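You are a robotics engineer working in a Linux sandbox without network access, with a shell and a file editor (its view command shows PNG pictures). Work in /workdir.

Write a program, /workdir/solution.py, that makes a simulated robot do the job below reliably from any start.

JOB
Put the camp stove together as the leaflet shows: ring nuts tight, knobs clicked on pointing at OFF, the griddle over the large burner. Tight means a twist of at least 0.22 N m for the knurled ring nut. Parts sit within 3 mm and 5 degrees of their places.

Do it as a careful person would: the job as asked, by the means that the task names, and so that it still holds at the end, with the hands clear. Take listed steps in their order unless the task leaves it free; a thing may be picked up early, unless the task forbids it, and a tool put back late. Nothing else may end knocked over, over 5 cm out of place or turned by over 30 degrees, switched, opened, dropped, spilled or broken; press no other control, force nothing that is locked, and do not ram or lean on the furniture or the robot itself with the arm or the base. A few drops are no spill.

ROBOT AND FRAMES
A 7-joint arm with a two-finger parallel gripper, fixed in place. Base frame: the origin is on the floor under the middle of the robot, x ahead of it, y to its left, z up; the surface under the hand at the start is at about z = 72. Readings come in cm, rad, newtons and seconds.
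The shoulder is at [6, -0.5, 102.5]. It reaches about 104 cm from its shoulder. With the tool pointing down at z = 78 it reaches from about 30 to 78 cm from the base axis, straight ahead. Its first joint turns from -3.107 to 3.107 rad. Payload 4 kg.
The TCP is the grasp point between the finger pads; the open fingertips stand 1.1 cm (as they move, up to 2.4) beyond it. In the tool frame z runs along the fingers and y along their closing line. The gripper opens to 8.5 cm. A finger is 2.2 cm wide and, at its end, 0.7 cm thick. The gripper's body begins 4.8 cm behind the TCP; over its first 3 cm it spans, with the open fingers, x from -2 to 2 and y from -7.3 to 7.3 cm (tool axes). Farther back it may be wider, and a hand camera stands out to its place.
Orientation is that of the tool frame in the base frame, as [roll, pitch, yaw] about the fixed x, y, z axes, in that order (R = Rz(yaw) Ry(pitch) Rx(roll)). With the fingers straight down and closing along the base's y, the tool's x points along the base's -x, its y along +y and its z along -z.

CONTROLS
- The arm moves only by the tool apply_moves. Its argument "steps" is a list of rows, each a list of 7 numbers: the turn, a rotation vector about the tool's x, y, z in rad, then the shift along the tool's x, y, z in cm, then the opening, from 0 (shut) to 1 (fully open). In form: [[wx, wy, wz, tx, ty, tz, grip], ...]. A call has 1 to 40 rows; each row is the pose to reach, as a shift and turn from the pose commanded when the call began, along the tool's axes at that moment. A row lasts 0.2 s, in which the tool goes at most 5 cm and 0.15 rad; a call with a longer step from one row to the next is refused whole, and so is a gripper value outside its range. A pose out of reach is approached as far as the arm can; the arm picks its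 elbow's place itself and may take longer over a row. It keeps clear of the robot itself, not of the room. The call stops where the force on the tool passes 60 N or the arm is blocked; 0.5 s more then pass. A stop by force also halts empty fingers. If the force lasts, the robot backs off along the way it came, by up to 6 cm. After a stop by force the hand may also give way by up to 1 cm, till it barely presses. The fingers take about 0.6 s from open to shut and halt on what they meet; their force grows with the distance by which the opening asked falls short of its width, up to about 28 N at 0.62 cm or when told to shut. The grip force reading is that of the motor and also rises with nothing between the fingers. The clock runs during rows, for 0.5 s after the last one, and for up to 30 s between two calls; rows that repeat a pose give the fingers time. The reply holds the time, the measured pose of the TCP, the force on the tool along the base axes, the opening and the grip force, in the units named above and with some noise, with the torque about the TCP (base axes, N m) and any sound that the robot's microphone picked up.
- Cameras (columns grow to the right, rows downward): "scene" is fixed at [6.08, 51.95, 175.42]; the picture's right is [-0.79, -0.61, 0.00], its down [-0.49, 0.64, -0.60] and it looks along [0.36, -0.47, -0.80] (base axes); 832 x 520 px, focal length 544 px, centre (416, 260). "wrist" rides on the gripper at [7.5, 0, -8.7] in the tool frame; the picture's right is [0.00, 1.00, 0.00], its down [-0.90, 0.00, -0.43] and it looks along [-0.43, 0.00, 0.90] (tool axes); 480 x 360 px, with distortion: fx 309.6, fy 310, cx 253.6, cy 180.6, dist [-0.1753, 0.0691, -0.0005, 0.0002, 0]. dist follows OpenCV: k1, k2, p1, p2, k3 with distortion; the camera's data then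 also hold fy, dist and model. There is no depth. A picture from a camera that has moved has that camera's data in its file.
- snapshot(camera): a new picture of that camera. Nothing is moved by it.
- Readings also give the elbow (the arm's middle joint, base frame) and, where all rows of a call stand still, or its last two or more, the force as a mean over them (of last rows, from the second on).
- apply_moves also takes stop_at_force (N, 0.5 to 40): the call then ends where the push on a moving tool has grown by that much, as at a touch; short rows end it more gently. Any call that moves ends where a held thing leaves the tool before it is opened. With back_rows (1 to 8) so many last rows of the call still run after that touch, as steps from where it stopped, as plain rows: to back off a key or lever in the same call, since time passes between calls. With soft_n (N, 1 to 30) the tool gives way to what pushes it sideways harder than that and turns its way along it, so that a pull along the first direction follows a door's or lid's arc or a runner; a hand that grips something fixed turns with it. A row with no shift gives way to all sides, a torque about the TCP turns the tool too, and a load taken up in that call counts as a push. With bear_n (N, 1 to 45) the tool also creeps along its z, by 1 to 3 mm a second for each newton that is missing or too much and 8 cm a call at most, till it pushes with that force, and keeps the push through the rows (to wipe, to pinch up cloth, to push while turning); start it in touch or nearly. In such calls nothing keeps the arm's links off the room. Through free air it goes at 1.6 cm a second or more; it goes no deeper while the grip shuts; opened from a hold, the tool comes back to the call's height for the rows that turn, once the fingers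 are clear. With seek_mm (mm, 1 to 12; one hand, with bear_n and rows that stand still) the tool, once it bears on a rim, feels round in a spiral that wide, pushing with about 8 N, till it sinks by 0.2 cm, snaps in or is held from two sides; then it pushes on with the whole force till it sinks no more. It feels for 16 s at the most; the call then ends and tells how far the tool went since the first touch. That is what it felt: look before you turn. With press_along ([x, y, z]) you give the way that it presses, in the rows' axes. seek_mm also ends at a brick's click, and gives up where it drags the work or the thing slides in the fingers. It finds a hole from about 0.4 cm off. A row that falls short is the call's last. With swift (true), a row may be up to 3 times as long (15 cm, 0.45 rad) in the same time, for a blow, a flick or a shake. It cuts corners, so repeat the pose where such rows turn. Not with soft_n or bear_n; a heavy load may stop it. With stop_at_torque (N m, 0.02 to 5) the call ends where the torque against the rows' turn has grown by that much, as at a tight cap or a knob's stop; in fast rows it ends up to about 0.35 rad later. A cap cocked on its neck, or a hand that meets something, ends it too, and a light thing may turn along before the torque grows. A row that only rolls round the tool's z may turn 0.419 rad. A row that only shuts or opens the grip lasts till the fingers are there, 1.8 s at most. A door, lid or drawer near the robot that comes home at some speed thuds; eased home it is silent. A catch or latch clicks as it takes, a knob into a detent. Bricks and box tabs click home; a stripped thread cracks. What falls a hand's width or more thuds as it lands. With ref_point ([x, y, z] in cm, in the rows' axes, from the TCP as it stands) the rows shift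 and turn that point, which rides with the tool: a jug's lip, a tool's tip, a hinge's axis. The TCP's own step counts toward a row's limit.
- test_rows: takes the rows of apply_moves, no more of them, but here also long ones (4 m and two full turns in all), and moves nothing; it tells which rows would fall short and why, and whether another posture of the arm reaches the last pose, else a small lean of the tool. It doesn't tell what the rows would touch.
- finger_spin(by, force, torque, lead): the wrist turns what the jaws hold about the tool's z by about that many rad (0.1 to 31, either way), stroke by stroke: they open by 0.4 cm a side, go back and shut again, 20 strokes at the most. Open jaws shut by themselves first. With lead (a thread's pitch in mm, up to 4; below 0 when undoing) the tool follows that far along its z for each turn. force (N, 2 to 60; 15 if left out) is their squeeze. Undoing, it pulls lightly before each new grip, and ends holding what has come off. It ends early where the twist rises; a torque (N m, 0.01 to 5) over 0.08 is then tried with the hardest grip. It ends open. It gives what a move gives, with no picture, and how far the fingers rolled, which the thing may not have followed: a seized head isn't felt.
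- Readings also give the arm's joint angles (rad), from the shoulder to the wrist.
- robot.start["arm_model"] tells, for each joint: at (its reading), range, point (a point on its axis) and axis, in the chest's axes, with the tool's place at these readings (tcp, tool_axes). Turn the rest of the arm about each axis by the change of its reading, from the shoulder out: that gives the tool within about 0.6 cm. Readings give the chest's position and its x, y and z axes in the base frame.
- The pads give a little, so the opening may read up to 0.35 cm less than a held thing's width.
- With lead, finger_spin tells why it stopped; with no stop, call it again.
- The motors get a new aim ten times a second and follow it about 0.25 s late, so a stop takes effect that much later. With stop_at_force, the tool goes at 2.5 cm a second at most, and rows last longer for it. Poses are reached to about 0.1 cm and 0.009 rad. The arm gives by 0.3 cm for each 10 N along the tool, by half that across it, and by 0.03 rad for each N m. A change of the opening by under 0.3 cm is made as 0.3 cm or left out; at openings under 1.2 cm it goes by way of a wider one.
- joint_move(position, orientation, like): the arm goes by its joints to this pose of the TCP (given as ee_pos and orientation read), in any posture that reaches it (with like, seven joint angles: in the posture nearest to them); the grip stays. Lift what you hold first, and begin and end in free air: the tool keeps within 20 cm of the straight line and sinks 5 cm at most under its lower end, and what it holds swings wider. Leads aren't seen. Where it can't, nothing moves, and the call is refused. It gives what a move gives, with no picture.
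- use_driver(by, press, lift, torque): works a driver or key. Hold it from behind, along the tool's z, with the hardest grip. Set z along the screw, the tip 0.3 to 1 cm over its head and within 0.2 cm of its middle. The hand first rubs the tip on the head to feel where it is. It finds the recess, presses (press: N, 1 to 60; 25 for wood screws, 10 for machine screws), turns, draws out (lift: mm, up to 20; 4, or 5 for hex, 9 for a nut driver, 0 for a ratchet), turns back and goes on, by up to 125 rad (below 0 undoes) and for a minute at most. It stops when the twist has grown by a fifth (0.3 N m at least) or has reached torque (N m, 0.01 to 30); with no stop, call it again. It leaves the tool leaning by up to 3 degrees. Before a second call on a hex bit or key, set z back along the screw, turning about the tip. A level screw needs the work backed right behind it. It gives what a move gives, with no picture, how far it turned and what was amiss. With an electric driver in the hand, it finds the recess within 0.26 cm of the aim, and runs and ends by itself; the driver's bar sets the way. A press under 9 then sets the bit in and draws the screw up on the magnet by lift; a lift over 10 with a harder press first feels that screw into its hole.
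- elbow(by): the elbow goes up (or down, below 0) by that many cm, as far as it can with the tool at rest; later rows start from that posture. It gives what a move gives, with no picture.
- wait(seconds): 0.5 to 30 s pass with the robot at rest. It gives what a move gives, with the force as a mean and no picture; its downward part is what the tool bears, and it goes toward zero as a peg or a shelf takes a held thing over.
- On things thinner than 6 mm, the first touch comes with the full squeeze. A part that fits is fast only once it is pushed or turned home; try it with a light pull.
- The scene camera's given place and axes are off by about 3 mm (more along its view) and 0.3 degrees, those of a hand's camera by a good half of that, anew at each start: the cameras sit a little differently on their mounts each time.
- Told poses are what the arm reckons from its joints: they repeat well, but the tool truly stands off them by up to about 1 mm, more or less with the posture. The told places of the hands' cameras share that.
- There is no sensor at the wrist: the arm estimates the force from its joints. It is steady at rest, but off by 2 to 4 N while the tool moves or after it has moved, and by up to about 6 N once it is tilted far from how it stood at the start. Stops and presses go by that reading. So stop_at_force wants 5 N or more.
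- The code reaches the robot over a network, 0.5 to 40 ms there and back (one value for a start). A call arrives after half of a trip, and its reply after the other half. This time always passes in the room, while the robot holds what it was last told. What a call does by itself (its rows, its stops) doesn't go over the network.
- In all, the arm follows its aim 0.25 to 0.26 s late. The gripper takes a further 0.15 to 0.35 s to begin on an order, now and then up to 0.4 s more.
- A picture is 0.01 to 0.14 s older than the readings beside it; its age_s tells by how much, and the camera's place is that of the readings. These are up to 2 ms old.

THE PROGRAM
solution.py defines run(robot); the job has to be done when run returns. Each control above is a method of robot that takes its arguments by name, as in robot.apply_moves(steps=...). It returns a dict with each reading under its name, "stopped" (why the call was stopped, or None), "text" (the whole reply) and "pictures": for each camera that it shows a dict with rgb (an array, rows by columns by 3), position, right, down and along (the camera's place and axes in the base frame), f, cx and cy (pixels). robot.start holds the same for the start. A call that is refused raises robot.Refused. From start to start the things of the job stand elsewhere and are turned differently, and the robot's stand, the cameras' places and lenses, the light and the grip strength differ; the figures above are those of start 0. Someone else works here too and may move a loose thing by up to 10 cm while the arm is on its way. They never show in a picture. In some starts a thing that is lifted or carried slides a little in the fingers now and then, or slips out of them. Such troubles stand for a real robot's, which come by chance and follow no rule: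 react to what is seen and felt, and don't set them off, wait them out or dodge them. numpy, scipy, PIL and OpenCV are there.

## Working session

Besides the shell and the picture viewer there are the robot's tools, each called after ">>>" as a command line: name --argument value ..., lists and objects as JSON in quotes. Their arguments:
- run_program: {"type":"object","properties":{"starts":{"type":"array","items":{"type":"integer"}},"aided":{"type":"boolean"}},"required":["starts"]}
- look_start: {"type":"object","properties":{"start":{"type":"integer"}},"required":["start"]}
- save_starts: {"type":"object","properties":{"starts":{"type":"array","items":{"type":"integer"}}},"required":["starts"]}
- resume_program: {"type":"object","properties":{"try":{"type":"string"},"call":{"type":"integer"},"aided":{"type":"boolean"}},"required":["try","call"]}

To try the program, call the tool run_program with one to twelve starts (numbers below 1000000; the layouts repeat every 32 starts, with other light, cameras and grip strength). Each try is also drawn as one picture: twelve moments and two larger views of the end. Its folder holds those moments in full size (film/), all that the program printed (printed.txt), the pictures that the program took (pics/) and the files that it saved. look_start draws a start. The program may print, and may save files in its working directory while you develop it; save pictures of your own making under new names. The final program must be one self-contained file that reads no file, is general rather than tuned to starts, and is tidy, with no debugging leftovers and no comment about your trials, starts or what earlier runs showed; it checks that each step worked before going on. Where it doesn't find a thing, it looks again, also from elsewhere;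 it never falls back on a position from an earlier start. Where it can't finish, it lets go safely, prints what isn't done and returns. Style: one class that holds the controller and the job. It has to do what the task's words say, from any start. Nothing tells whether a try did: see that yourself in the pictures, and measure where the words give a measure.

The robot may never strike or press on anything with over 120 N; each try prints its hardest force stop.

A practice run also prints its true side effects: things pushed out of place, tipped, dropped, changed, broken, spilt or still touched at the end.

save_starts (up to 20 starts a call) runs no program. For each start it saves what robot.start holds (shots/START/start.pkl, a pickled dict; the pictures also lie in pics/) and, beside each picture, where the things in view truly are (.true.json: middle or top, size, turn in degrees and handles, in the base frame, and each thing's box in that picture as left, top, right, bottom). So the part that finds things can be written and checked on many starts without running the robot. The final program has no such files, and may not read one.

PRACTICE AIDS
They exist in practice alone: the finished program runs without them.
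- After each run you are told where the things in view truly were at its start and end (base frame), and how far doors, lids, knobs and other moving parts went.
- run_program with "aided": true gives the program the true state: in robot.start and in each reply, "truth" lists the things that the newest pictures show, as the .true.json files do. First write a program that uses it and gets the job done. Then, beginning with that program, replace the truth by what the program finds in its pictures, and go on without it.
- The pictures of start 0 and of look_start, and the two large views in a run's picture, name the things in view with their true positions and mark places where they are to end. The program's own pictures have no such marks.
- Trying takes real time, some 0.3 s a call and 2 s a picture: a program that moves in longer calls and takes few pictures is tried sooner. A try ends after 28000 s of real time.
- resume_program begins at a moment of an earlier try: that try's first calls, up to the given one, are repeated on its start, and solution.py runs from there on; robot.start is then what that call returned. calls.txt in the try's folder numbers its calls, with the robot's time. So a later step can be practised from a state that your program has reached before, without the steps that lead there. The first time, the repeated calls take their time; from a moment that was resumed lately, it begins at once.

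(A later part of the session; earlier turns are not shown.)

```bash
cd /workdir; cat src/50_job.py
```

```text
# ------------------------------------------------------------------ the job

STOVE_MARKS = np.vstack([STOVE_POSTS, STOVE_WASHERS, STOVE_ARROWS])
STOVE_OUTLINE = np.vstack([STOVE_BODY, STOVE_MARKS])
MOUNT_SPREAD = (0.2, 0.2, 0.35, 0.006, 0.006, 0.006)
SEARCH_OFFSETS = [(0.0, 0.0), (0.0, 0.0), *((r * math.cos(a), r * math.sin(a))
                                            for r in (0.15, 0.3) for a in np.arange(6) * PI / 3 + 3.5 * r)]
ATTEMPTS = 6
NUT_TORQUE = 0.33


class StoveAssembler:
    """Drives the arm, keeps track of what stands where, and works through the leaflet."""

    def __init__(self, robot):
        self.robot = robot
        self.mount = np.eye(4)
        self.stove = self.table = self.rack = self.leaflet = None
        self.sightings, self.shields, self.fitted = [], [], []
        self.held = None
        self.read(robot.start)
        self.aim, self.opening = self.tool, FULL_OPENING

    # -------------------------------------------------------------- the arm

    def read(self, reply):
        self.tool = shift(*reply['ee_pos'])
        self.tool[:3, :3] = Rotation.from_euler('xyz', reply['orientation']).as_matrix()
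        self.width, self.joints = reply['width'], reply['joint angles']
        return reply

    def send(self, poses, **options):
        """Moves through the poses, one row each, and keeps track of the pose that is commanded."""
        for first in range(0, len(poses), 40):
            batch = np.array(poses[first:first + 40])
            moves = inverse(self.aim) @ batch
            rows = np.c_[Rotation.from_matrix(moves[:, :3, :3]).as_rotvec(), moves[:, :3, 3],
                         np.full(len(moves), min(self.opening / FULL_OPENING, 1.0))]
            reply = self.read(self.robot.apply_moves(steps=rows.tolist(), **options))
            miss = inverse(batch[-1]) @ self.tool
            miss = np.r_[miss[:3, 3], rotvec_of(miss)]
            on_track = not reply['stopped'] and np.all(np.abs(miss) < (0.25, 0.25, 0.25, 0.03, 0.03, 0.03))
            self.aim = batch[-1] @ nudge(0.15 * miss) if on_track else self.tool
            if reply['stopped']:
                if 'stop_at_force' not in options or 'as much as was asked' not in reply['stopped']:
                    raise RuntimeError(f"a move was stopped: {reply['stopped']}")
                break
        return reply

    def move(self, goal, stride=3.0):
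        """Goes straight to a pose."""
        for _ in range(3):
            self.send(paced(straight(self.aim, goal), stride))
            if alike(self.tool, goal, 0.25, 0.03):
                return
        raise RuntimeError('the arm fell short of a pose')

    def set_jaws(self, opening):
        self.opening = opening
        self.send([self.aim])

    def spheres(self):
        """The hand and what it holds."""
        hand = np.vstack([hand_spheres(self.width), hand_spheres(max(self.opening, 0.0))])
        return hand if self.held is None else np.vstack([hand, underside_spheres(self.held.kind, self.held.pose)])

    def travel(self, goal, floor=0.0):
        """Goes up, round the arm's axis at the lowest height that is clear, and down to a pose."""
        start, end = to_polar(self.aim), to_polar(goal)
        start[3] = self.joints[6] + wrap(start[3] - self.joints[6])
        spheres, solids = self.spheres(), self.solids()
        wanted = min(1.5, clearance(goal, spheres, solids) - 0.1)
        routes = []
        for z in np.arange(max(min(start[2], end[2]), floor), max(116.0, start[2], end[2], floor) + 1, 1.5):
            over_start, over_end = start.copy(), end.copy()
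            over_start[2], over_end[2] = max(z, start[2]), max(z, end[2])
            room = clearance(swing(over_start, over_end)(np.linspace(0, 1, 70)), spheres, solids).min()
            routes.append((room, [start, over_start, over_end, end]))
            if room >= wanted:
                break
        corners = max(routes, key=lambda route: route[0])[1]
        poses = [pose for a, b in zip(corners, corners[1:]) if np.abs(a - b).max() > 1e-3
                 for pose in paced(swing(a, b), 4.5 if self.held is None else 2.0)]
        if poses:
            self.send(poses)
        if not alike(self.tool, goal, 0.25, 0.03):
            self.move(goal)

    def press_down(self, goal, force, beyond=0.5):
        """Lowers the tool onto a pose till it presses with a force; returns how far above it that was."""
        height = self.aim[2, 3] - goal[2, 3]
        levels = np.r_[np.arange(height - 0.3, 1.0, -0.3), np.arange(min(height - 0.15, 0.9), -beyond, -0.15)]
        reply = self.send(lifted(goal, levels), stop_at_force=force)
        return self.tool[2, 3] - goal[2, 3], reply

    # -------------------------------------------------------------- looking

    def look(self):
        """A picture from the hand's camera, with the fingers masked out."""
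        view = make_view(self.robot.snapshot(camera='wrist')['pictures']['wrist'], self.mount)
        for hull in finger_hulls(self.width):
            blank_out(view, carry(self.tool, hull))
        return view

    def look_at(self, target, distance, slant, roll, floor=0.0):
        """A picture of a point, from farther off or at another slant where the hand has no room."""
        spheres, solids = self.spheres(), self.solids()
        yaw = azimuth_of(target) + roll
        choices = [camera_pose(target, distance + more, slant - less, yaw - share * roll)
                   for more, less, share in itertools.product((0, 5, 10, 20), (0, 0.2, 0.4, 0.7), (0, 0.5, 1))]
        choices = np.array(choices)
        usable = (reach_margin(choices) >= 0) & (clearance(choices, spheres, solids) > 2)
        if not usable.any():
            raise RuntimeError('there is no room to look from')
        self.travel(choices[usable.argmax()], floor)
        return self.look()

    def sweep(self, radius, roll, azimuths):
        """Pictures of the table from high up, round the arm."""
        if abs(azimuths[0] - azimuth_of(self.tool[:3, 3])) > abs(azimuths[-1] - azimuth_of(self.tool[:3, 3])):
            azimuths = azimuths[::-1]
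        views = []
        for azimuth in azimuths:
            self.travel(camera_pose(around_arm(radius, azimuth, TABLE_Z), 50.0, 0.0, azimuth + roll), 110.0)
            views.append(self.look())
        return views

    def near_sweep(self):
        return self.sweep(52.0, PI / 2, np.radians(np.arange(-84, 85, 24)))

    def far_sweep(self, offset=0.0):
        azimuths = [a for a in np.radians(np.arange(-120, 121, 24)) + offset
                    if inside(self.table, around_arm(70.0, a, TABLE_Z)) > -4]
        return self.sweep(70.0, 0.0, azimuths)

    def unwind(self):
        """Rises, and takes up the arm's plain posture with the elbow on top."""
        self.move(within_reach(shift(z=114.0 - self.tool[2, 3]) @ self.tool))
        azimuth = float(np.clip(azimuth_of(self.tool[:3, 3]), -1.4, 1.4))
        goal = shift(*around_arm(42.0, azimuth, 116.0)) @ tool_pose(azimuth, 0.4)
        try:
            self.read(self.robot.joint_move(
                position=goal[:3, 3].tolist(), like=[azimuth, 0.0, 0.0, 1.4, 0.0, 1.3, 0.0],
                orientation=Rotation.from_matrix(goal[:3, :3]).as_euler('xyz').tolist()))
            self.aim = self.tool
        except self.robot.Refused:
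            self.travel(goal)

    def survey(self):
        """Finds the table, the stove, the rack, the leaflet and the loose parts."""
        self.unwind()
        views = self.near_sweep()
        mosaic = make_mosaic(views)
        guess = find_patch(mosaic, mosaic.green, (15, 10)) @ shift(z=DECK_Z - TABLE_Z)
        self.stove = lock_on(facing_views(views, guess), STOVE_OUTLINE, both_ways(guess), (2, 2), 0.12).pose
        self.table, _ = find_table(mosaic, self.stove)
        views += self.far_sweep()
        self.find_furniture(views)
        self.calibrate()
        for view in views:
            view.pose = view.told @ self.mount
            self.note_parts(view)

    def find_furniture(self, views):
        mosaic = make_mosaic(views)
        self.table, green = find_table(mosaic, self.stove)
        depth = inside(self.table, mosaic.grid)
        free = box_distance(mosaic.grid, self.stove, (15, 10)) > 1.5
        guess = find_patch(mosaic, np.clip(green - mosaic.green, -0.05, 0.4) * (free & (depth > 1)), (14, 4))
        self.rack = lock_on(facing_views(views, guess), FULL_RACK, both_ways(guess), (3, 8), 0.2).pose
        self.shields = [SimpleNamespace(kind=kind, pose=self.rack @ slot) for kind, slot in RACK_SLOTS]
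        free &= (depth > -12) & (np.linalg.norm((mosaic.grid - SHOULDER)[..., :2], axis=2) > 30)
        guess = find_patch(mosaic, np.clip(mosaic.green - green, 0, 0.15) * free, (21, 7))
        guess = max(both_ways(guess), key=lambda pose: pose[:2, 1] @ (pose[:2, 3] - SHOULDER[:2])) @ shift(y=-6)
        scene = make_view(self.robot.snapshot(camera='scene')['pictures']['scene'], np.eye(4))
        self.leaflet = lock_on([*facing_views(views, guess, 4), scene], LEAFLET, [guess], (6, 7), 0.25).pose

    def calibrate(self):
        """Measures the stove's pose and the camera's true mount together, in views from all round."""
        middle, (large, small) = self.stove[:3, 3], (carry(self.stove, np.array([*at, 2.9])) for at in POSTS)
        views = [self.look_at(*aim, floor=92.0) for aim in (
            (middle, 32, 0.0, 0.0), (middle, 26, 0.3, -1.9), (large, 18, 0.45, -1.0), (middle, 23, 0.0, 0.5),
            (small, 18, 0.45, 1.2), (middle, 26, 0.3, 1.9))]
        self.stove = lock_on(views[:2], STOVE_OUTLINE, both_ways(self.stove), (1, 1), 0.04).pose
        for outline, reach in ((STOVE_OUTLINE, 6.0), (STOVE_MARKS, 4.0), (STOVE_MARKS, 2.0)):
            found = fit(views, outline, self.stove, (1, 1, 0.002, 0, 0, 0.1), reach, MOUNT_SPREAD)
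            self.stove, self.mount = found.pose, self.mount @ found.mount
            for view in views:
                view.pose = view.told @ self.mount
        if found.match < 0.4:
            raise RuntimeError('the stove was not found')

    # -------------------------------------------------------------- what stands where

    def note_parts(self, view):
        """Adds the loose parts that a view shows to the sightings, and returns them."""
        view = SimpleNamespace(**{**vars(view), 'clear': view.clear.copy(), 'fields': {}})
        blank_out(view, carry(self.stove, corners(-15, 15, -10, 10, -5, 0)))
        blank_out(view, carry(self.leaflet @ LEAFLET_BOARD, corners(-21, 21, 0, 30, 0, 0)))
        for shield in self.shields:
            blank_out(view, carry(shield.pose, corners(-shield.kind.radius, shield.kind.radius, 0, 0, 0, 10)))
        found = [part for part in spot_parts(view, ROUND_KINDS) if inside(self.table, part.pose[:3, 3]) > -2
                 and box_distance(part.pose[:3, 3], self.stove, (15, 10)) > 1
                 and box_distance(part.pose[:3, 3], self.rack, (14, 3.5)) > 1]
        for part in found:
            part.weight = part.match ** 2 * part.seen * 50 / np.linalg.norm((part.pose - view.pose)[:3, 3])
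        self.sightings += found
        return found

    def forget(self, part):
        self.sightings = [other for other in self.sightings if not overlap(part, other)]

    def loose_parts(self):
        """One part for each place that has sightings: of the kind that they favour, the surest first."""
        parts, left = [], sorted(self.sightings, key=lambda part: -part.weight)
        while left:
            here = [part for part in left if overlap(part, left[0])]
            left = [part for part in left if not overlap(part, left[0])]
            votes = [sum(other.weight for other in here if other.kind is part.kind) for part in here]
            parts.append((max(votes), here[int(np.argmax(votes))]))
        return [part for _, part in sorted(parts, key=lambda entry: -entry[0])]

    def solids(self, without=(), body=True):
        """Everything that the hand has to keep clear of, but for some parts and maybe the stove's body."""
        if self.leaflet is None:
            return []
        solids = [box(self.rack, 14.1, 3.6, 0.0, 2.6), *deck_solids(self.stove),
                  box(self.leaflet @ LEAFLET_BOARD @ shift(y=15.2), 21.3, 15.7, -1.0, 0.3),
                  *(cylinder(self.stove @ shift(*at), 1.0, 2.9) for at in POSTS)]
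        if body:
            solids += [box(self.stove, 15.0, 10.0, -5.0, 0.0), box(self.stove @ shift(9.0, 10.6), 4.0, 0.6, -4.0, -1.0)]
        for part in self.loose_parts() + self.shields + self.fitted:
            if not any(part is other for other in without):
                solids += solids_of(part.kind, part.pose)
        return solids

    # -------------------------------------------------------------- planning

    def placings(self, step, seat, held, opening):
        """The tool poses that put a held part at its seat, with their costs."""
        below = [part for part in self.fitted if apart(part.pose, seat) < 1 and step.kind is not SUPPORT]
        poses = np.array([seat @ turn(z=yaw) @ inverse(held) for yaw in step.yaws])
        solids = [solid for solid in self.solids(below, body=False) if apart(solid.pose, seat) > 0.5]
        return poses, pose_costs(poses, opening, near(solids, seat))

    def plan(self, part, step):
        """The grasp that suits both where the part stands and where it goes."""
        grasps = grasps_for(part.kind)
        poses = part.pose @ np.array([grasp.pose for grasp in grasps])
        costs = pose_costs(poses, grasps[0].opening, near(self.solids([part]), part.pose))
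        costs += [grasp.cost for grasp in grasps] + 0.1 * np.abs(roll_of(poses) - roll_of(self.tool))
        best, least = None, np.inf
        for index in np.argsort(costs):
            if costs[index] + 0.05 >= least:
                break
            grasp = grasps[index]
            cost = costs[index] + self.placings(step, self.stove @ step.seat, grasp.held, grasp.opening)[1].min()
            if cost < least:
                best, least = grasp, cost
        if best is None:
            raise RuntimeError(f'there is no way to take the {part.kind.name}')
        return best

    # -------------------------------------------------------------- taking

    def find(self, kind):
        """A loose part of a kind; looks the table over again where none is known."""
        if kind.family == 'shield':
            return self.measure_shield(next(part for part in self.shields if part.kind is kind))
        for search in (self.far_sweep, self.near_sweep, lambda: self.far_sweep(0.2), None):
            parts = [part for part in self.loose_parts() if part.kind is kind]
            if parts:
                return parts[0]
            for view in search() if search else ():
                self.note_parts(view)
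        raise RuntimeError(f'no {kind.name} was found')

    def measure_shield(self, shield):
        """Measures a shield in the rack from two sides, where its ends show."""
        middle = carry(shield.pose, 6 * UP)
        facing = min((wrap(yaw_of(shield.pose) + side - azimuth_of(middle)) for side in (-PI / 2, PI / 2)), key=abs)
        shield.views = [self.look_at(middle, 20 + shield.kind.radius, -0.55, facing + side) for side in (-0.3, 0.3)]
        outline = shield.kind.outline
        pose = ranked(shield.views, outline, poses_around(shield.pose, (0, 1.6, 0.1), (1, 0.6, 0.1)))[0]
        found = fit(shield.views, outline, pose, (1, 0.3, 0.05, 0.02, 0, 0.01))
        if found.match < 0.3:
            raise RuntimeError(f'the {shield.kind.name} is not in the rack')
        shield.pose = found.pose
        return shield

    def confirm(self, part, view, sightings=()):
        """Takes a part's pose from a close view, or forgets the part if it is not there."""
        if part.kind.family == 'shield':
            part.pose = fit([*part.views, view], part.kind.outline, part.pose, (0.1, 0.2, 0.02, 0.02, 0, 0.01)).pose
            return
        found = refine_part([view], part.kind, part.pose)
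        rivals = [other for other in sightings if overlap(other, part) and other.kind is not part.kind
                  and other.match > found.match + 0.1]
        self.forget(part)
        if found.match < 0.35 or found.seen < 0.3 or rivals:
            self.sightings += [other for other in sightings if overlap(other, part)]
            raise RuntimeError(f'the {part.kind.name} is not where it was')
        if part.kind.symmetry:
            period = 2 * PI / part.kind.symmetry
            found.pose = found.pose @ turn(z=period * round((yaw_of(part.pose) - yaw_of(found.pose)) / period))
        part.pose, part.weight = found.pose, 10.0
        self.sightings.append(part)

    def pick(self, part, step):
        """Takes a part up, looking at it again as the hand comes near."""
        grasp = self.plan(part, step)
        for _ in range(3):
            self.opening = grasp.opening
            self.travel(backed(part.pose @ grasp.pose, [9.0])[0])
            view = self.look()
            self.confirm(part, view, self.note_parts(view))
            grasp = self.plan(part, step)
            if alike(backed(part.pose @ grasp.pose, [9.0])[0], self.tool, 2.0, 0.3):
                break
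        self.move(backed(part.pose @ grasp.pose, [2.4])[0])
        self.confirm(part, self.look())
        goal = part.pose @ grasp.pose
        self.move(backed(goal, [2.1])[0])
        self.send(backed(goal, (1.7, 1.3, 0.9, 0.6, 0.35, 0.15, 0.0, 0.0)), stop_at_force=8.0)
        if not alike(self.tool, goal, 0.25, 0.04):
            raise RuntimeError(f'the fingers met something on their way to the {part.kind.name}')
        self.set_jaws(max(grasp.width - 0.8, 0.0))
        if not max(0.5 * grasp.width, grasp.width - 0.4) < self.width < grasp.width + 0.35:
            raise RuntimeError(f'the fingers did not close on the {part.kind.name}')
        self.held = SimpleNamespace(kind=part.kind, pose=grasp.held, grasp=grasp, width=self.width)
        if part.kind.family == 'shield':
            self.shields = [other for other in self.shields if other is not part]
            self.send(lifted(self.aim, np.arange(1, 9) * 0.4))
            return
        self.forget(part)
        view, outline = self.look(), part.kind.outline
        guesses = [part.pose, *(self.tool @ turn(z=a) @ grasp.held for a in np.linspace(-0.1, 0.1, 11))]
        found = fit([view], outline, ranked([view], outline, guesses)[0], (0.3, 0.3, 0.02, 0.01, 0.01, 0.1), 5.0)
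        self.held.pose = inverse(self.tool) @ found.pose
        self.held.seen = self.fit_held(view, self.held.pose).pose
        self.move(lifted(self.aim, [2.0])[0], 1.0)

    def fit_held(self, view, pose, search=False):
        """Fits the held part, which can slide and turn between the pads; the pose is in the tool frame."""
        pads = shift(z=fingertip(self.width) - 0.6)
        outline, guess = placed(inverse(pads) @ pose, self.held.kind.outline), self.tool @ pads
        if search:
            guess = ranked([view], outline, poses_around(guess, (0, 0.9, 0.1), (2, 0.9, 0.15), (4, 0.2, 0.05)))[0]
        found = fit([view], outline, guess, (0.2, 0.03, 0.2, 0.03, 0.05, 0.01))
        found.pose = inverse(self.tool) @ found.pose @ inverse(pads) @ pose
        return found

    def check_hold(self, view):
        """Makes sure that the part is still held, and measures it anew if it has slid."""
        held = self.held
        if self.width < max(0.5 * held.width, held.width - 0.4):
            raise RuntimeError(f'the {held.kind.name} has slipped out')
        if held.kind.family == 'shield':
            return
        found = max((self.fit_held(view, held.seen, search) for search in (False, True)), key=lambda f: f.match)
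        before, now = (project(view, carry(self.tool @ pose, held.kind.outline[:, :3]))
                       for pose in (held.seen, found.pose))
        found.px = np.linalg.norm(now - before, axis=1).mean()
        if found.match > 0.45 and np.linalg.norm(now - before, axis=1).mean() > 2.5:
            held.pose, held.seen = found.pose @ inverse(held.seen) @ held.pose, found.pose

    # -------------------------------------------------------------- fitting

    def follow_stove(self, step, view):
        """The seat of a step as a view shows it."""
        seat = self.stove @ step.seat
        kind = self.held.kind
        view = SimpleNamespace(**{**vars(view), 'clear': view.clear.copy(), 'fields': {}})
        if kind is not SUPPORT and kind.family != 'shield':
            blank_out(view, carry(self.tool @ self.held.pose, np.vstack([circle(kind.radius, z)[:, :3] for z in (0, kind.height)])))
        whole = fit([view], np.vstack([STOVE_BODY, STOVE_ARROWS]), self.stove, (0.1, 0.1, 0.02, 0, 0, 0.005))
        if step.guide is not None:
            found = fit([view], step.guide, seat, (0.1, 0.1, 0, 0, 0, 0), 4.0)
            if found.match > 0.5 and found.seen > 0.5:
                return found.pose
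        return seat

    def put_on(self, step):
        """Carries the held part over its place and lowers it home."""
        kind, grasp = step.kind, self.held.grasp
        seat = self.stove @ step.seat
        poses, costs = self.placings(step, seat, self.held.pose, grasp.opening)
        spin = turn(z=step.yaws[np.argmin(costs + 0.05 * np.abs(roll_of(poses) - roll_of(self.tool)))])
        goal = seat @ spin @ inverse(self.held.pose)
        aside = goal[:3, 0] * (1, 1, 0) * (0.0 if step.guide is None or kind is SUPPORT else -0.9 * kind.radius)
        self.travel(lifted(shift(*aside) @ goal, [8.0])[0])
        view = self.look()
        self.check_hold(view)
        seat = self.follow_stove(step, view)
        rest = 0.9 if kind is NUT else 0.0
        for offset in SEARCH_OFFSETS:
            self.move(lifted(shift(*offset) @ seat @ spin @ inverse(self.held.pose), [step.hover])[0])
            before = self.held.pose
            self.check_hold(self.look())
            goal = shift(*offset) @ seat @ spin @ inverse(self.held.pose)
            if self.held.pose is not before:
                self.move(lifted(goal, [step.hover])[0])
            gap, _ = self.press_down(goal, step.force)
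            if gap < rest + 0.3:
                break
            self.move(lifted(self.aim, [0.5])[0], 1.0)
        else:
            raise RuntimeError(f'the {kind.name} does not go home')
        if kind is KNOB:
            self.press_down(goal, 28.0, 1.4)
        self.held = None
        self.set_jaws(grasp.opening)
        if kind is NUT:
            self.tighten(seat)
        self.move(backed(self.aim, [6.0])[0], 2.0)
        self.check_seat(step, seat @ spin)

    def tighten(self, seat):
        """Runs the nut down its post till it is tight."""
        opening = self.opening
        roll = float(np.clip(roll_of(self.tool), -2, 2))
        goal = seat @ shift(z=0.9 + 0.33 + fingertip(3.4))
        goal[:3, :3] = tool_pose(azimuth_of(goal[:3, 3]) + roll)[:3, :3]
        self.move(goal, 1.0)
        for _ in range(5):
            reply = self.read(self.robot.finger_spin(by=16.0, force=20.0, torque=NUT_TORQUE, lead=1.5))
            self.aim, self.opening = self.tool, opening
            if reply['stopped']:
                break
        if 'torque asked' not in (reply['stopped'] or ''):
            raise RuntimeError('the ring nut does not come tight')

    def check_seat(self, step, seat):
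        """Looks whether the part that was let go sits in its place."""
        kind = step.kind
        found = fit([self.look()], kind.outline, seat, (0.15, 0.15, 0.1, 0.02, 0.02, 0.1), 5.0)
        self.fitted.append(SimpleNamespace(kind=kind, pose=seat))

    def recover(self):
        """Gets the hand free and empty after a mishap."""
        if self.held is not None:
            held, place = self.held, (self.tool @ self.held.pose)[:3, 3]
            if self.width > max(0.5 * held.width, held.width - 0.4):
                raise SystemError('holding')
            self.held = None
            self.set_jaws(FULL_OPENING)
            self.move(lifted(self.aim, [6.0])[0], 2.0)
            for slant, roll in ((0.0, 0.0), (0.45, -1.3), (0.45, 1.3)):
                self.note_parts(self.look_at(np.r_[place[:2], TABLE_Z], 30.0, slant, roll))
            return
        if self.opening < self.width + 0.5:
            self.set_jaws(self.width + 1.2)
        self.move(backed(self.aim, [6.0])[0], 2.0)

    def fit_part(self, step):
        for attempt in range(ATTEMPTS):
            try:
                self.pick(self.find(step.kind), step)
                self.put_on(step)
                return
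            except RuntimeError:
                self.recover()
                if attempt == ATTEMPTS - 1:
                    raise

    def run(self):
        steps = leaflet_steps()
        try:
            self.survey()
            while steps:
                self.fit_part(steps[0])
                steps.pop(0)
        except (RuntimeError, self.robot.Refused) as trouble:
            print(f'Stopped, because {trouble}. Not fitted:', ', '.join(step.kind.name for step in steps))
        self.move(lifted(self.aim, [max(0.0, 108.0 - self.aim[2, 3])])[0])


def run(robot):
    StoveAssembler(robot).run()
```

```bash
cd /workdir; cat tools/build.py tools/dbg.py tools/h.py tools/v.py tools/z.py tools/t10.py
```

```text
"""build.py [final | dbg | resume RUN STEP]"""
import sys, glob, pickle, base64
src=''.join(open(f).read() for f in sorted(glob.glob('/workdir/src/[0-8]*.py')))
mode=sys.argv[1] if len(sys.argv)>1 else 'dbg'
if mode!='final':
    dbg=open('/workdir/tools/dbg.py').read()
    if mode=='resume':
        n,state=pickle.load(open(f'/workdir/runs/{sys.argv[2]}/meta.pkl','rb'))['step'+sys.argv[3]]
        dbg=dbg.replace('_RESUME = None',f'_RESUME = ({n}, {base64.b64encode(state)!r}, {int(sys.argv[4]) if sys.argv[4:] else 99})'); print('resume at call',n)
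    import os
    src+=dbg+(open(os.environ['X']).read() if os.environ.get('X') else '')
compile(src,'solution.py','exec')
open('/workdir/solution.py','w').write(src)


# ================================================================== PRACTICE WRAPPER (not in the final file)
import pickle as _pk, time as _tm, io as _io, sys as _sys, base64 as _b64, traceback as _tb
np.set_printoptions(precision=2, suppress=True, linewidth=200)
_KINDS = {k.name: k for k in ROUND_KINDS + [SHORT_SHIELD, LONG_SHIELD]}
_G = SimpleNamespace(n=0, t=0.0, meta={}, job=None, truth=[], stack=[], fits=[])
_RESUME = None
_SKIP = True
class _P(_pk.Pickler):
    def persistent_id(self, o):
        return o.name if isinstance(o, SimpleNamespace) and any(o is k for k in _KINDS.values()) else None
class _U(_pk.Unpickler):
    def persistent_load(self, n): return _KINDS[n]
def _strip(p): return SimpleNamespace(**{k: v for k, v in vars(p).items() if k != 'views'})
def _state(j):
    d = {k: v for k, v in vars(j).items() if k not in ('robot', 'steps', 'survey')}
    d['shields'] = [_strip(p) for p in d['shields']]
    b = _io.BytesIO(); _P(b).dump(d); return b.getvalue()
_LOG = open('log.txt', 'w', buffering=1); _SHORT = []
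def _log(*a):
    print(f'[{_G.n:4d} {_G.t:6.1f}]', *a, file=_LOG)
    if a[0] in ('MISHAP in', 'CRASH', 'SKIP', 'REFUSED'): _SHORT.append(f'{_G.n} s{len(_G.job.fitted)} ' + ' '.join(map(str, a[:4]))[:110])
def _d(a, b):
    m = inverse(a) @ b
    return f'{m[:3,3]} {np.degrees(rotvec_of(m)).round(1)}'
class _Robot:
    def __init__(s, r): s.r = r; s.start = r.start; s.Refused = r.Refused
    def __getattr__(s, name):
        f = getattr(s.r, name)
        def call(**kw):
            try: r = f(**kw)
            except s.r.Refused as e:
                _log('REFUSED', name, str(e)[:200]); raise
            _G.n += 1; _G.t = r.get('time', _G.t)
            if name == 'snapshot':
                j = _G.job; _G.truth = r.get('truth') or []
                _G.meta[_G.n] = dict(tool=j.tool, width=j.width, mount=j.mount, where='/'.join(_G.stack), truth=_G.truth, state=_state(j) if j.leaflet is not None else None)
            else:
                st = r.get('stopped'); _G.last = r
                _G.meta.setdefault('calls', []).append((_G.n, name, '/'.join(_G.stack), r.get('ee_pos'), r.get('orientation'), r.get('joint angles'), r.get('ft_force'), st))
                if st and 'left the tool' in st: _log('SLIP', _G.job.held and _G.job.held.kind.name, 'tool', r['ee_pos'], 'since grip %.1f' % (_G.t - _G.grip[0]), 'moved', np.array(r['ee_pos']) - _G.grip[1])
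                if _G.job.held is None: _G.grip = _G.t, np.array(r['ee_pos'])
                if st and 'as much as was asked' not in st: _log('STOP', name, st[:260], 'w', r.get('width'), 'F', r.get('ft_force'))
                if r.get('heard'): _log('HEARD', r['heard'], '/'.join(_G.stack))
                if any('out of reach' in k for k in r): _log('OUT OF REACH', '/'.join(_G.stack), r['ee_pos'], r['joint angles'])
                if name == 'finger_spin': _log('spin', r.get('fingers rolled'), r['ee_pos'], r['torque'])
            return r
        return call
def _true(kind, pose):
    key = {'ring nut': 'nut', 'griddle': 'griddle'}.get(kind.name, kind.name)
    c = [t for t in _G.truth if key in t['name']]
    if not c: return ''
    t = min(c, key=lambda t: np.hypot(*(np.array(t['centre'][:2]) - pose[:2, 3])))
    return f"TRUE d{np.array(t['centre'])-carry(pose, UP*kind.height/2)} tilt {t['tilt']} yaw {t['yaw']}/{math.degrees(yaw_of(pose)):.0f}"
_fit = fit
def fit(views, outline, pose, *a, **k):
    f = _fit(views, outline, pose, *a, **k); f.start = pose; _G.fits.append(f); return f
def _fs(f): return f'm{f.match:.2f} s{f.seen:.2f} {_d(f.start, f.pose)}'
def _wrap(name, after=None):
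    f = getattr(StoveAssembler, name, None)
    if f is None: return
    def g(self, *a, **k):
        _G.stack.append(name); n0 = len(_G.fits); t0 = _tm.process_time()
        before = SimpleNamespace(held=None if self.held is None else self.held.pose, arg=getattr(a[0], 'pose', None) if a else None)
        try: r = f(self, *a, **k)
        except RuntimeError as e:
            if not getattr(e, 'told', 0): _log('MISHAP in', '/'.join(_G.stack), ':', e, '|', [_fs(x) for x in _G.fits[n0:][-2:]]); _log('   last', _G.last.get('stopped'), 'F', _G.last.get('ft_force'), 'T', _G.last.get('torque'), 'w', self.width, 'miss', _d(_G.goal, self.tool), 'q', self.joints); e.told = 1
            raise
        finally: _G.stack.pop()
        if after: after(self, a, r, _G.fits[n0:], before, _tm.process_time() - t0)
        return r
    setattr(StoveAssembler, name, g)
def _pol(p): v = to_polar(p); return f'r{v[0]:.0f} az{math.degrees(v[1]):.0f} roll{v[3]:.2f} lean{np.degrees(v[4:]).round()}'
def _survey(j, a, r, F, b, dt):
    _log('survey cpu %.0f' % dt, 'stove', j.stove[:3, 3], round(math.degrees(yaw_of(j.stove)), 1), 'mount', _d(np.eye(4), j.mount), 'rack', j.rack[:2, 3], round(math.degrees(yaw_of(j.rack))), 'leaflet', j.leaflet[:2, 3], round(math.degrees(yaw_of(j.leaflet))))
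    L = j.loose_parts(); _log('   ', len(L), [(p.kind.name, *p.pose[:2, 3].round(1).tolist()) for p in L])
_wrap('survey', _survey)
_wrap('find_furniture', lambda j, a, r, F, b, dt: _log('furniture', round(max(f.match for f in F[:8]), 2), round(max(f.match for f in F[8:]), 2)))
_wrap('calibrate', lambda j, a, r, F, b, dt: _log('calibrate', [round(f.match, 2) for f in F[-3:]]))
_wrap('plan', lambda j, a, r, F, b, dt: _log('  plan', _pol(a[0].pose @ r.pose), 'room %.2f' % clearance(a[0].pose @ r.pose, hand_spheres(r.opening), j.solids([a[0]])), 'cpu %.1f' % dt))
_wrap('confirm', lambda j, a, r, F, b, dt: _log('  confirm', f'm{F[0].match:.2f} s{F[0].seen:.2f}', _d(b.arg, a[0].pose), _true(a[0].kind, a[0].pose)))
_wrap('measure_shield', lambda j, a, r, F, b, dt: _log('  shield', _fs(F[-1]), _d(b.arg, r.pose), _true(r.kind, r.pose)))
_wrap('pick', lambda j, a, r, F, b, dt: _log('  picked w', j.width, f'm{F[-2].match:.2f}/{F[-1].match:.2f}', 'vs plan', _d(j.held.grasp.held, j.held.pose), 'free', _d(j.held.pose, getattr(j.held, 'seen', j.held.pose))))
_wrap('check_hold', lambda j, a, r, F, b, dt: _log('  hold', 'SLID' if j.held.pose is not b.held else '', ' | '.join(f'm{f.match:.2f}' + (f' px{f.px:.1f}' if hasattr(f, 'px') else '') for f in F), _d(b.held, j.held.pose) if j.held.pose is not b.held else '', 'w', j.width, _true(j.held.kind, j.tool @ j.held.pose)))
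_wrap('follow_stove', lambda j, a, r, F, b, dt: _log('  follow', _pol(j.tool), ' | '.join(_fs(f) for f in F[-2:])))
_wrap('press_down', lambda j, a, r, F, b, dt: _log('  press', a[1], 'gap %.2f' % r[0], 'xy', (j.tool - a[0])[:2, 3], 'stopped' if r[1]['stopped'] else 'no stop', r[1]['ft_force']))
_wrap('check_seat', lambda j, a, r, F, b, dt: _log('  seat', ' | '.join(_fs(f) for f in F[-3:]), _true(a[0].kind, a[1])))
for _n in ('put_on', 'tighten', 'recover', 'find', 'look_at', 'sweep', 'set_down', 'find_stray', 'refind_stove', 'unwind'): _wrap(_n)
_send = StoveAssembler.send
def _sd(self, poses, **k): _G.goal = poses[-1]; return _send(self, poses, **k)
StoveAssembler.send = _sd
_fit_part = StoveAssembler.fit_part
def _fp(self, step):
    _log('STEP', len(self.fitted), step.kind.name)
    _G.meta[f'step{len(self.fitted)}'] = (_G.n, _state(self)); _pk.dump(_G.meta, open('meta.pkl', 'wb'))
    try: return _fit_part(self, step)
    except RuntimeError as e:
        if not _SKIP: raise
        _log('SKIP', step.kind.name, e); self.fitted.append(SimpleNamespace(kind=step.kind, pose=self.stove @ step.seat))
StoveAssembler.fit_part = _fp
def run(robot):
    j = _G.job = StoveAssembler(_Robot(robot))
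    if _RESUME:
        _G.n = _RESUME[0]; vars(j).update(_U(_io.BytesIO(_b64.b64decode(_RESUME[1]))).load())
        j.survey = lambda: None
        global leaflet_steps
        rest = leaflet_steps()[len(j.fitted):][:_RESUME[2]]; leaflet_steps = lambda: rest
    try: j.run()
    except Exception: _log('CRASH', _tb.format_exc()[-90:]); _tb.print_exc(file=_LOG)
    _log('END fitted', len(j.fitted), 'cpu %.0f' % _tm.process_time())
    print(*_SHORT[:5], f'fitted {len(j.fitted)}, {len(_SHORT)} notes', sep='\n')
    _pk.dump(_G.meta, open('meta.pkl', 'wb'))
import sys, glob, pickle, json, time
sys.path.insert(0,'/workdir/tools')
exec(''.join(open(f).read() for f in sorted(glob.glob('/workdir/src/[0-8]*.py'))))
from mont import mont
np.set_printoptions(precision=2,suppress=True,linewidth=170)
def rec(run,n): return pickle.load(open(glob.glob(f'{run}/v_{n:03d}_*.pkl')[0],'rb'))
def loadv(run,n,mount=np.eye(4)):
    r=rec(run,n); v=make_view(r['pic'],mount); v.r=r; v.raw=r['pic']['rgb']
    v.tool=shift(*r['p']); v.tool[:3,:3]=r['R']
    if 'dist' in r['pic']:
        for h in finger_hulls(r['width']): blank_out(v,carry(v.tool,h))
    return v
def truth(s): return json.load(open(f'/workdir/shots/{s%32}/pics/000_scene.true.json'))['things']
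def show(v,items=(),scale=2,mask=False,texts=()):
    im=cv2.resize(v.raw[...,::-1],None,fx=scale,fy=scale,interpolation=cv2.INTER_CUBIC)
    if mask:
        m=cv2.resize(v.clear,None,fx=scale,fy=scale)<.5; im[m,0]=200
    for o in items:
        vis=((v.pose[:3,3]-o[:,:3])*o[:,6:]).sum(1)>0
        for u in (project(v,o[vis,:3])+.5)*scale-.5:
            if np.all(np.abs(u)<1e4): cv2.circle(im,(int(u[0]*16),int(u[1]*16)),12,(255,0,255),-1,cv2.LINE_AA,4)
    for p,t in texts:
        u=project(v,p)*scale; cv2.putText(im,t,(int(u[0]),int(u[1])),0,.45,(0,255,255),1)
    return im
import io as _io, functools, os
KINDS={k.name:k for k in ROUND_KINDS+[SHORT_SHIELD,LONG_SHIELD]}
class _U(pickle.Unpickler):
    def persistent_load(self,n): return KINDS[n]
@functools.lru_cache(None)
def metas(run):
    m=pickle.load(open(f'/workdir/runs/{run}/meta.pkl','rb'))
    keys=sorted(k for k in m if isinstance(k,int))
    fs=sorted((f for f in glob.glob(f'/workdir/runs/{run}/pics/*.png') if not os.path.basename(f).startswith('000_')),key=lambda f:int(os.path.basename(f).split('_')[0]))
    for k,f in zip(keys,fs[-len(keys):]): m[k]['file']=f
    return {k:m[k] for k in keys}
class Fake:
    start=dict(ee_pos=[43,0,110],orientation=[PI,0,0],width=8.5,**{'joint angles':[0]*7})
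def load(run,n,mount=None):
    m=metas(run)[n]; pic=json.load(open(m['file'][:-3]+'json')); pic['rgb']=cv2.imread(m['file'])[...,::-1]
    wrist='dist' in pic
    v=make_view(pic,(m['mount'] if mount is None else mount) if wrist else np.eye(4)); v.raw=pic['rgb']; v.tool=m['tool']; v.m=m; v.n=n; v.pic=pic
    if wrist:
        for h in finger_hulls(m['width']): blank_out(v,carry(v.tool,h))
    v.job=StoveAssembler(Fake())
    if m['state']: vars(v.job).update(_U(_io.BytesIO(m['state'])).load())
    return v
def label(im,t):
    im=np.ascontiguousarray(im); cv2.putText(im,t,(4,16),0,.55,(0,255,255),1); return im
# v.py cols scale run:n ...   shows pictures with the model drawn in
exec(open('/workdir/tools/h.py').read())
ims=[]
for a in sys.argv[3:]:
    run,ns=a.split(':')
    for n in ns.split(','):
        n=max(k for k in metas(run) if k<=int(n)); v=load(run,int(n)); j=v.job; items=[]
        if os.environ.get('O','1')=='1':
            items=[placed(p.pose,p.kind.outline) for p in j.loose_parts()+j.shields]
            if j.held is not None: items.append(placed(v.tool@j.held.pose,j.held.kind.outline))
        ims.append(label(show(v,items,float(sys.argv[2])),f"{run[4:]} {n} {v.m['where']}"))
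mont(ims,'/workdir/tmp/a.png',int(sys.argv[1]),1)
# z.py cols zoom half run:n[@u,v] ...  crops
exec(open('/workdir/tools/h.py').read())
ims=[]; z=float(sys.argv[2]); h=int(sys.argv[3])
for a in sys.argv[4:]:
    a,_,at=a.partition('@'); run,ns=a.split(':')
    for n in ns.split(','):
        n=max(k for k in metas(run) if k<=int(n)); v=load(run,n); j=v.job; items=[]
        if os.environ.get('O','1')=='1' and j.held is not None: items.append(placed(v.tool@j.held.pose,j.held.kind.outline))
        u,w=map(int,at.split(',')) if at else (253,220)
        im=show(v,items,z); im=cv2.copyMakeBorder(im,*[int(h*z)]*4,0)[int(w*z):int((w+2*h)*z),int(u*z):int((u+2*h)*z)]
        ims.append(label(im,f"{run[4:]} {n}"))
mont(ims,'/workdir/tmp/a.png',int(sys.argv[1]),1)
# offline feasibility over all layouts, from the true places
exec(open('tools/h.py').read())
def world(s):
    T=truth(s); j=StoveAssembler(Fake()); b=T[0]
    j.stove=standing(*b['centre'][:2],77,math.radians(b['yaw']))@shift(y=-.6)
    j.leaflet=shift(300,300,72)
    for t in T[1:]:
        k=[k for k in KINDS.values() if k.name in t['name']][0]
        yaw=math.radians(t['yaw']+{SUPPORT.name:45,GRIDDLE.name:90,KNOB.name:90}.get(k.name,0))
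        p=SimpleNamespace(kind=k,pose=standing(*t['centre'][:2],73 if k.family=='shield' else 72,yaw),weight=1.)
        (j.shields if k.family=='shield' else j.sightings).append(p)
        if k is LONG_SHIELD: L=p.pose
    S=[p for p in j.shields if p.kind is SHORT_SHIELD][0]
    if (inverse(L)@S.pose)[1,3]>0: L=L@turn(z=PI)
    j.rack=L@shift(0,-2.2,-1)
    return j
if __name__=='__main__':
  for s in (map(int,sys.argv[1:]) if sys.argv[1:] else range(32)):
    j=world(s)
    for st in leaflet_steps():
        c=[p for p in j.loose_parts()+j.shields if p.kind is st.kind]
        if c:
            p=c[0]
            try:
                g=j.plan(p,st); P=p.pose@g.pose; v=to_polar(P)
                poses,costs=j.placings(st,j.stove@st.seat,g.held,g.opening)
                c0=pose_costs(P[None],g.opening,j.solids([p]))[0]
                if c0>.9 or costs.min()>.9 or g.cost>1.3: print(s,st.kind.name,'r%.0f roll %.1f'%(v[0],v[3]),np.degrees(v[4:]).round(),'cost grasp %.1f pick %.1f place %.1f'%(g.cost,c0,costs.min()))
            except RuntimeError as e: print(s,'FAIL',e,p.pose[:2,3], (inverse(j.rack)@p.pose)[:2,3])
            j.forget(p) if p.kind.family!='shield' else None; j.shields=[q for q in j.shields if q is not p]
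        j.fitted.append(SimpleNamespace(kind=st.kind,pose=j.stove@st.seat@turn(z=st.yaws[0])))
```

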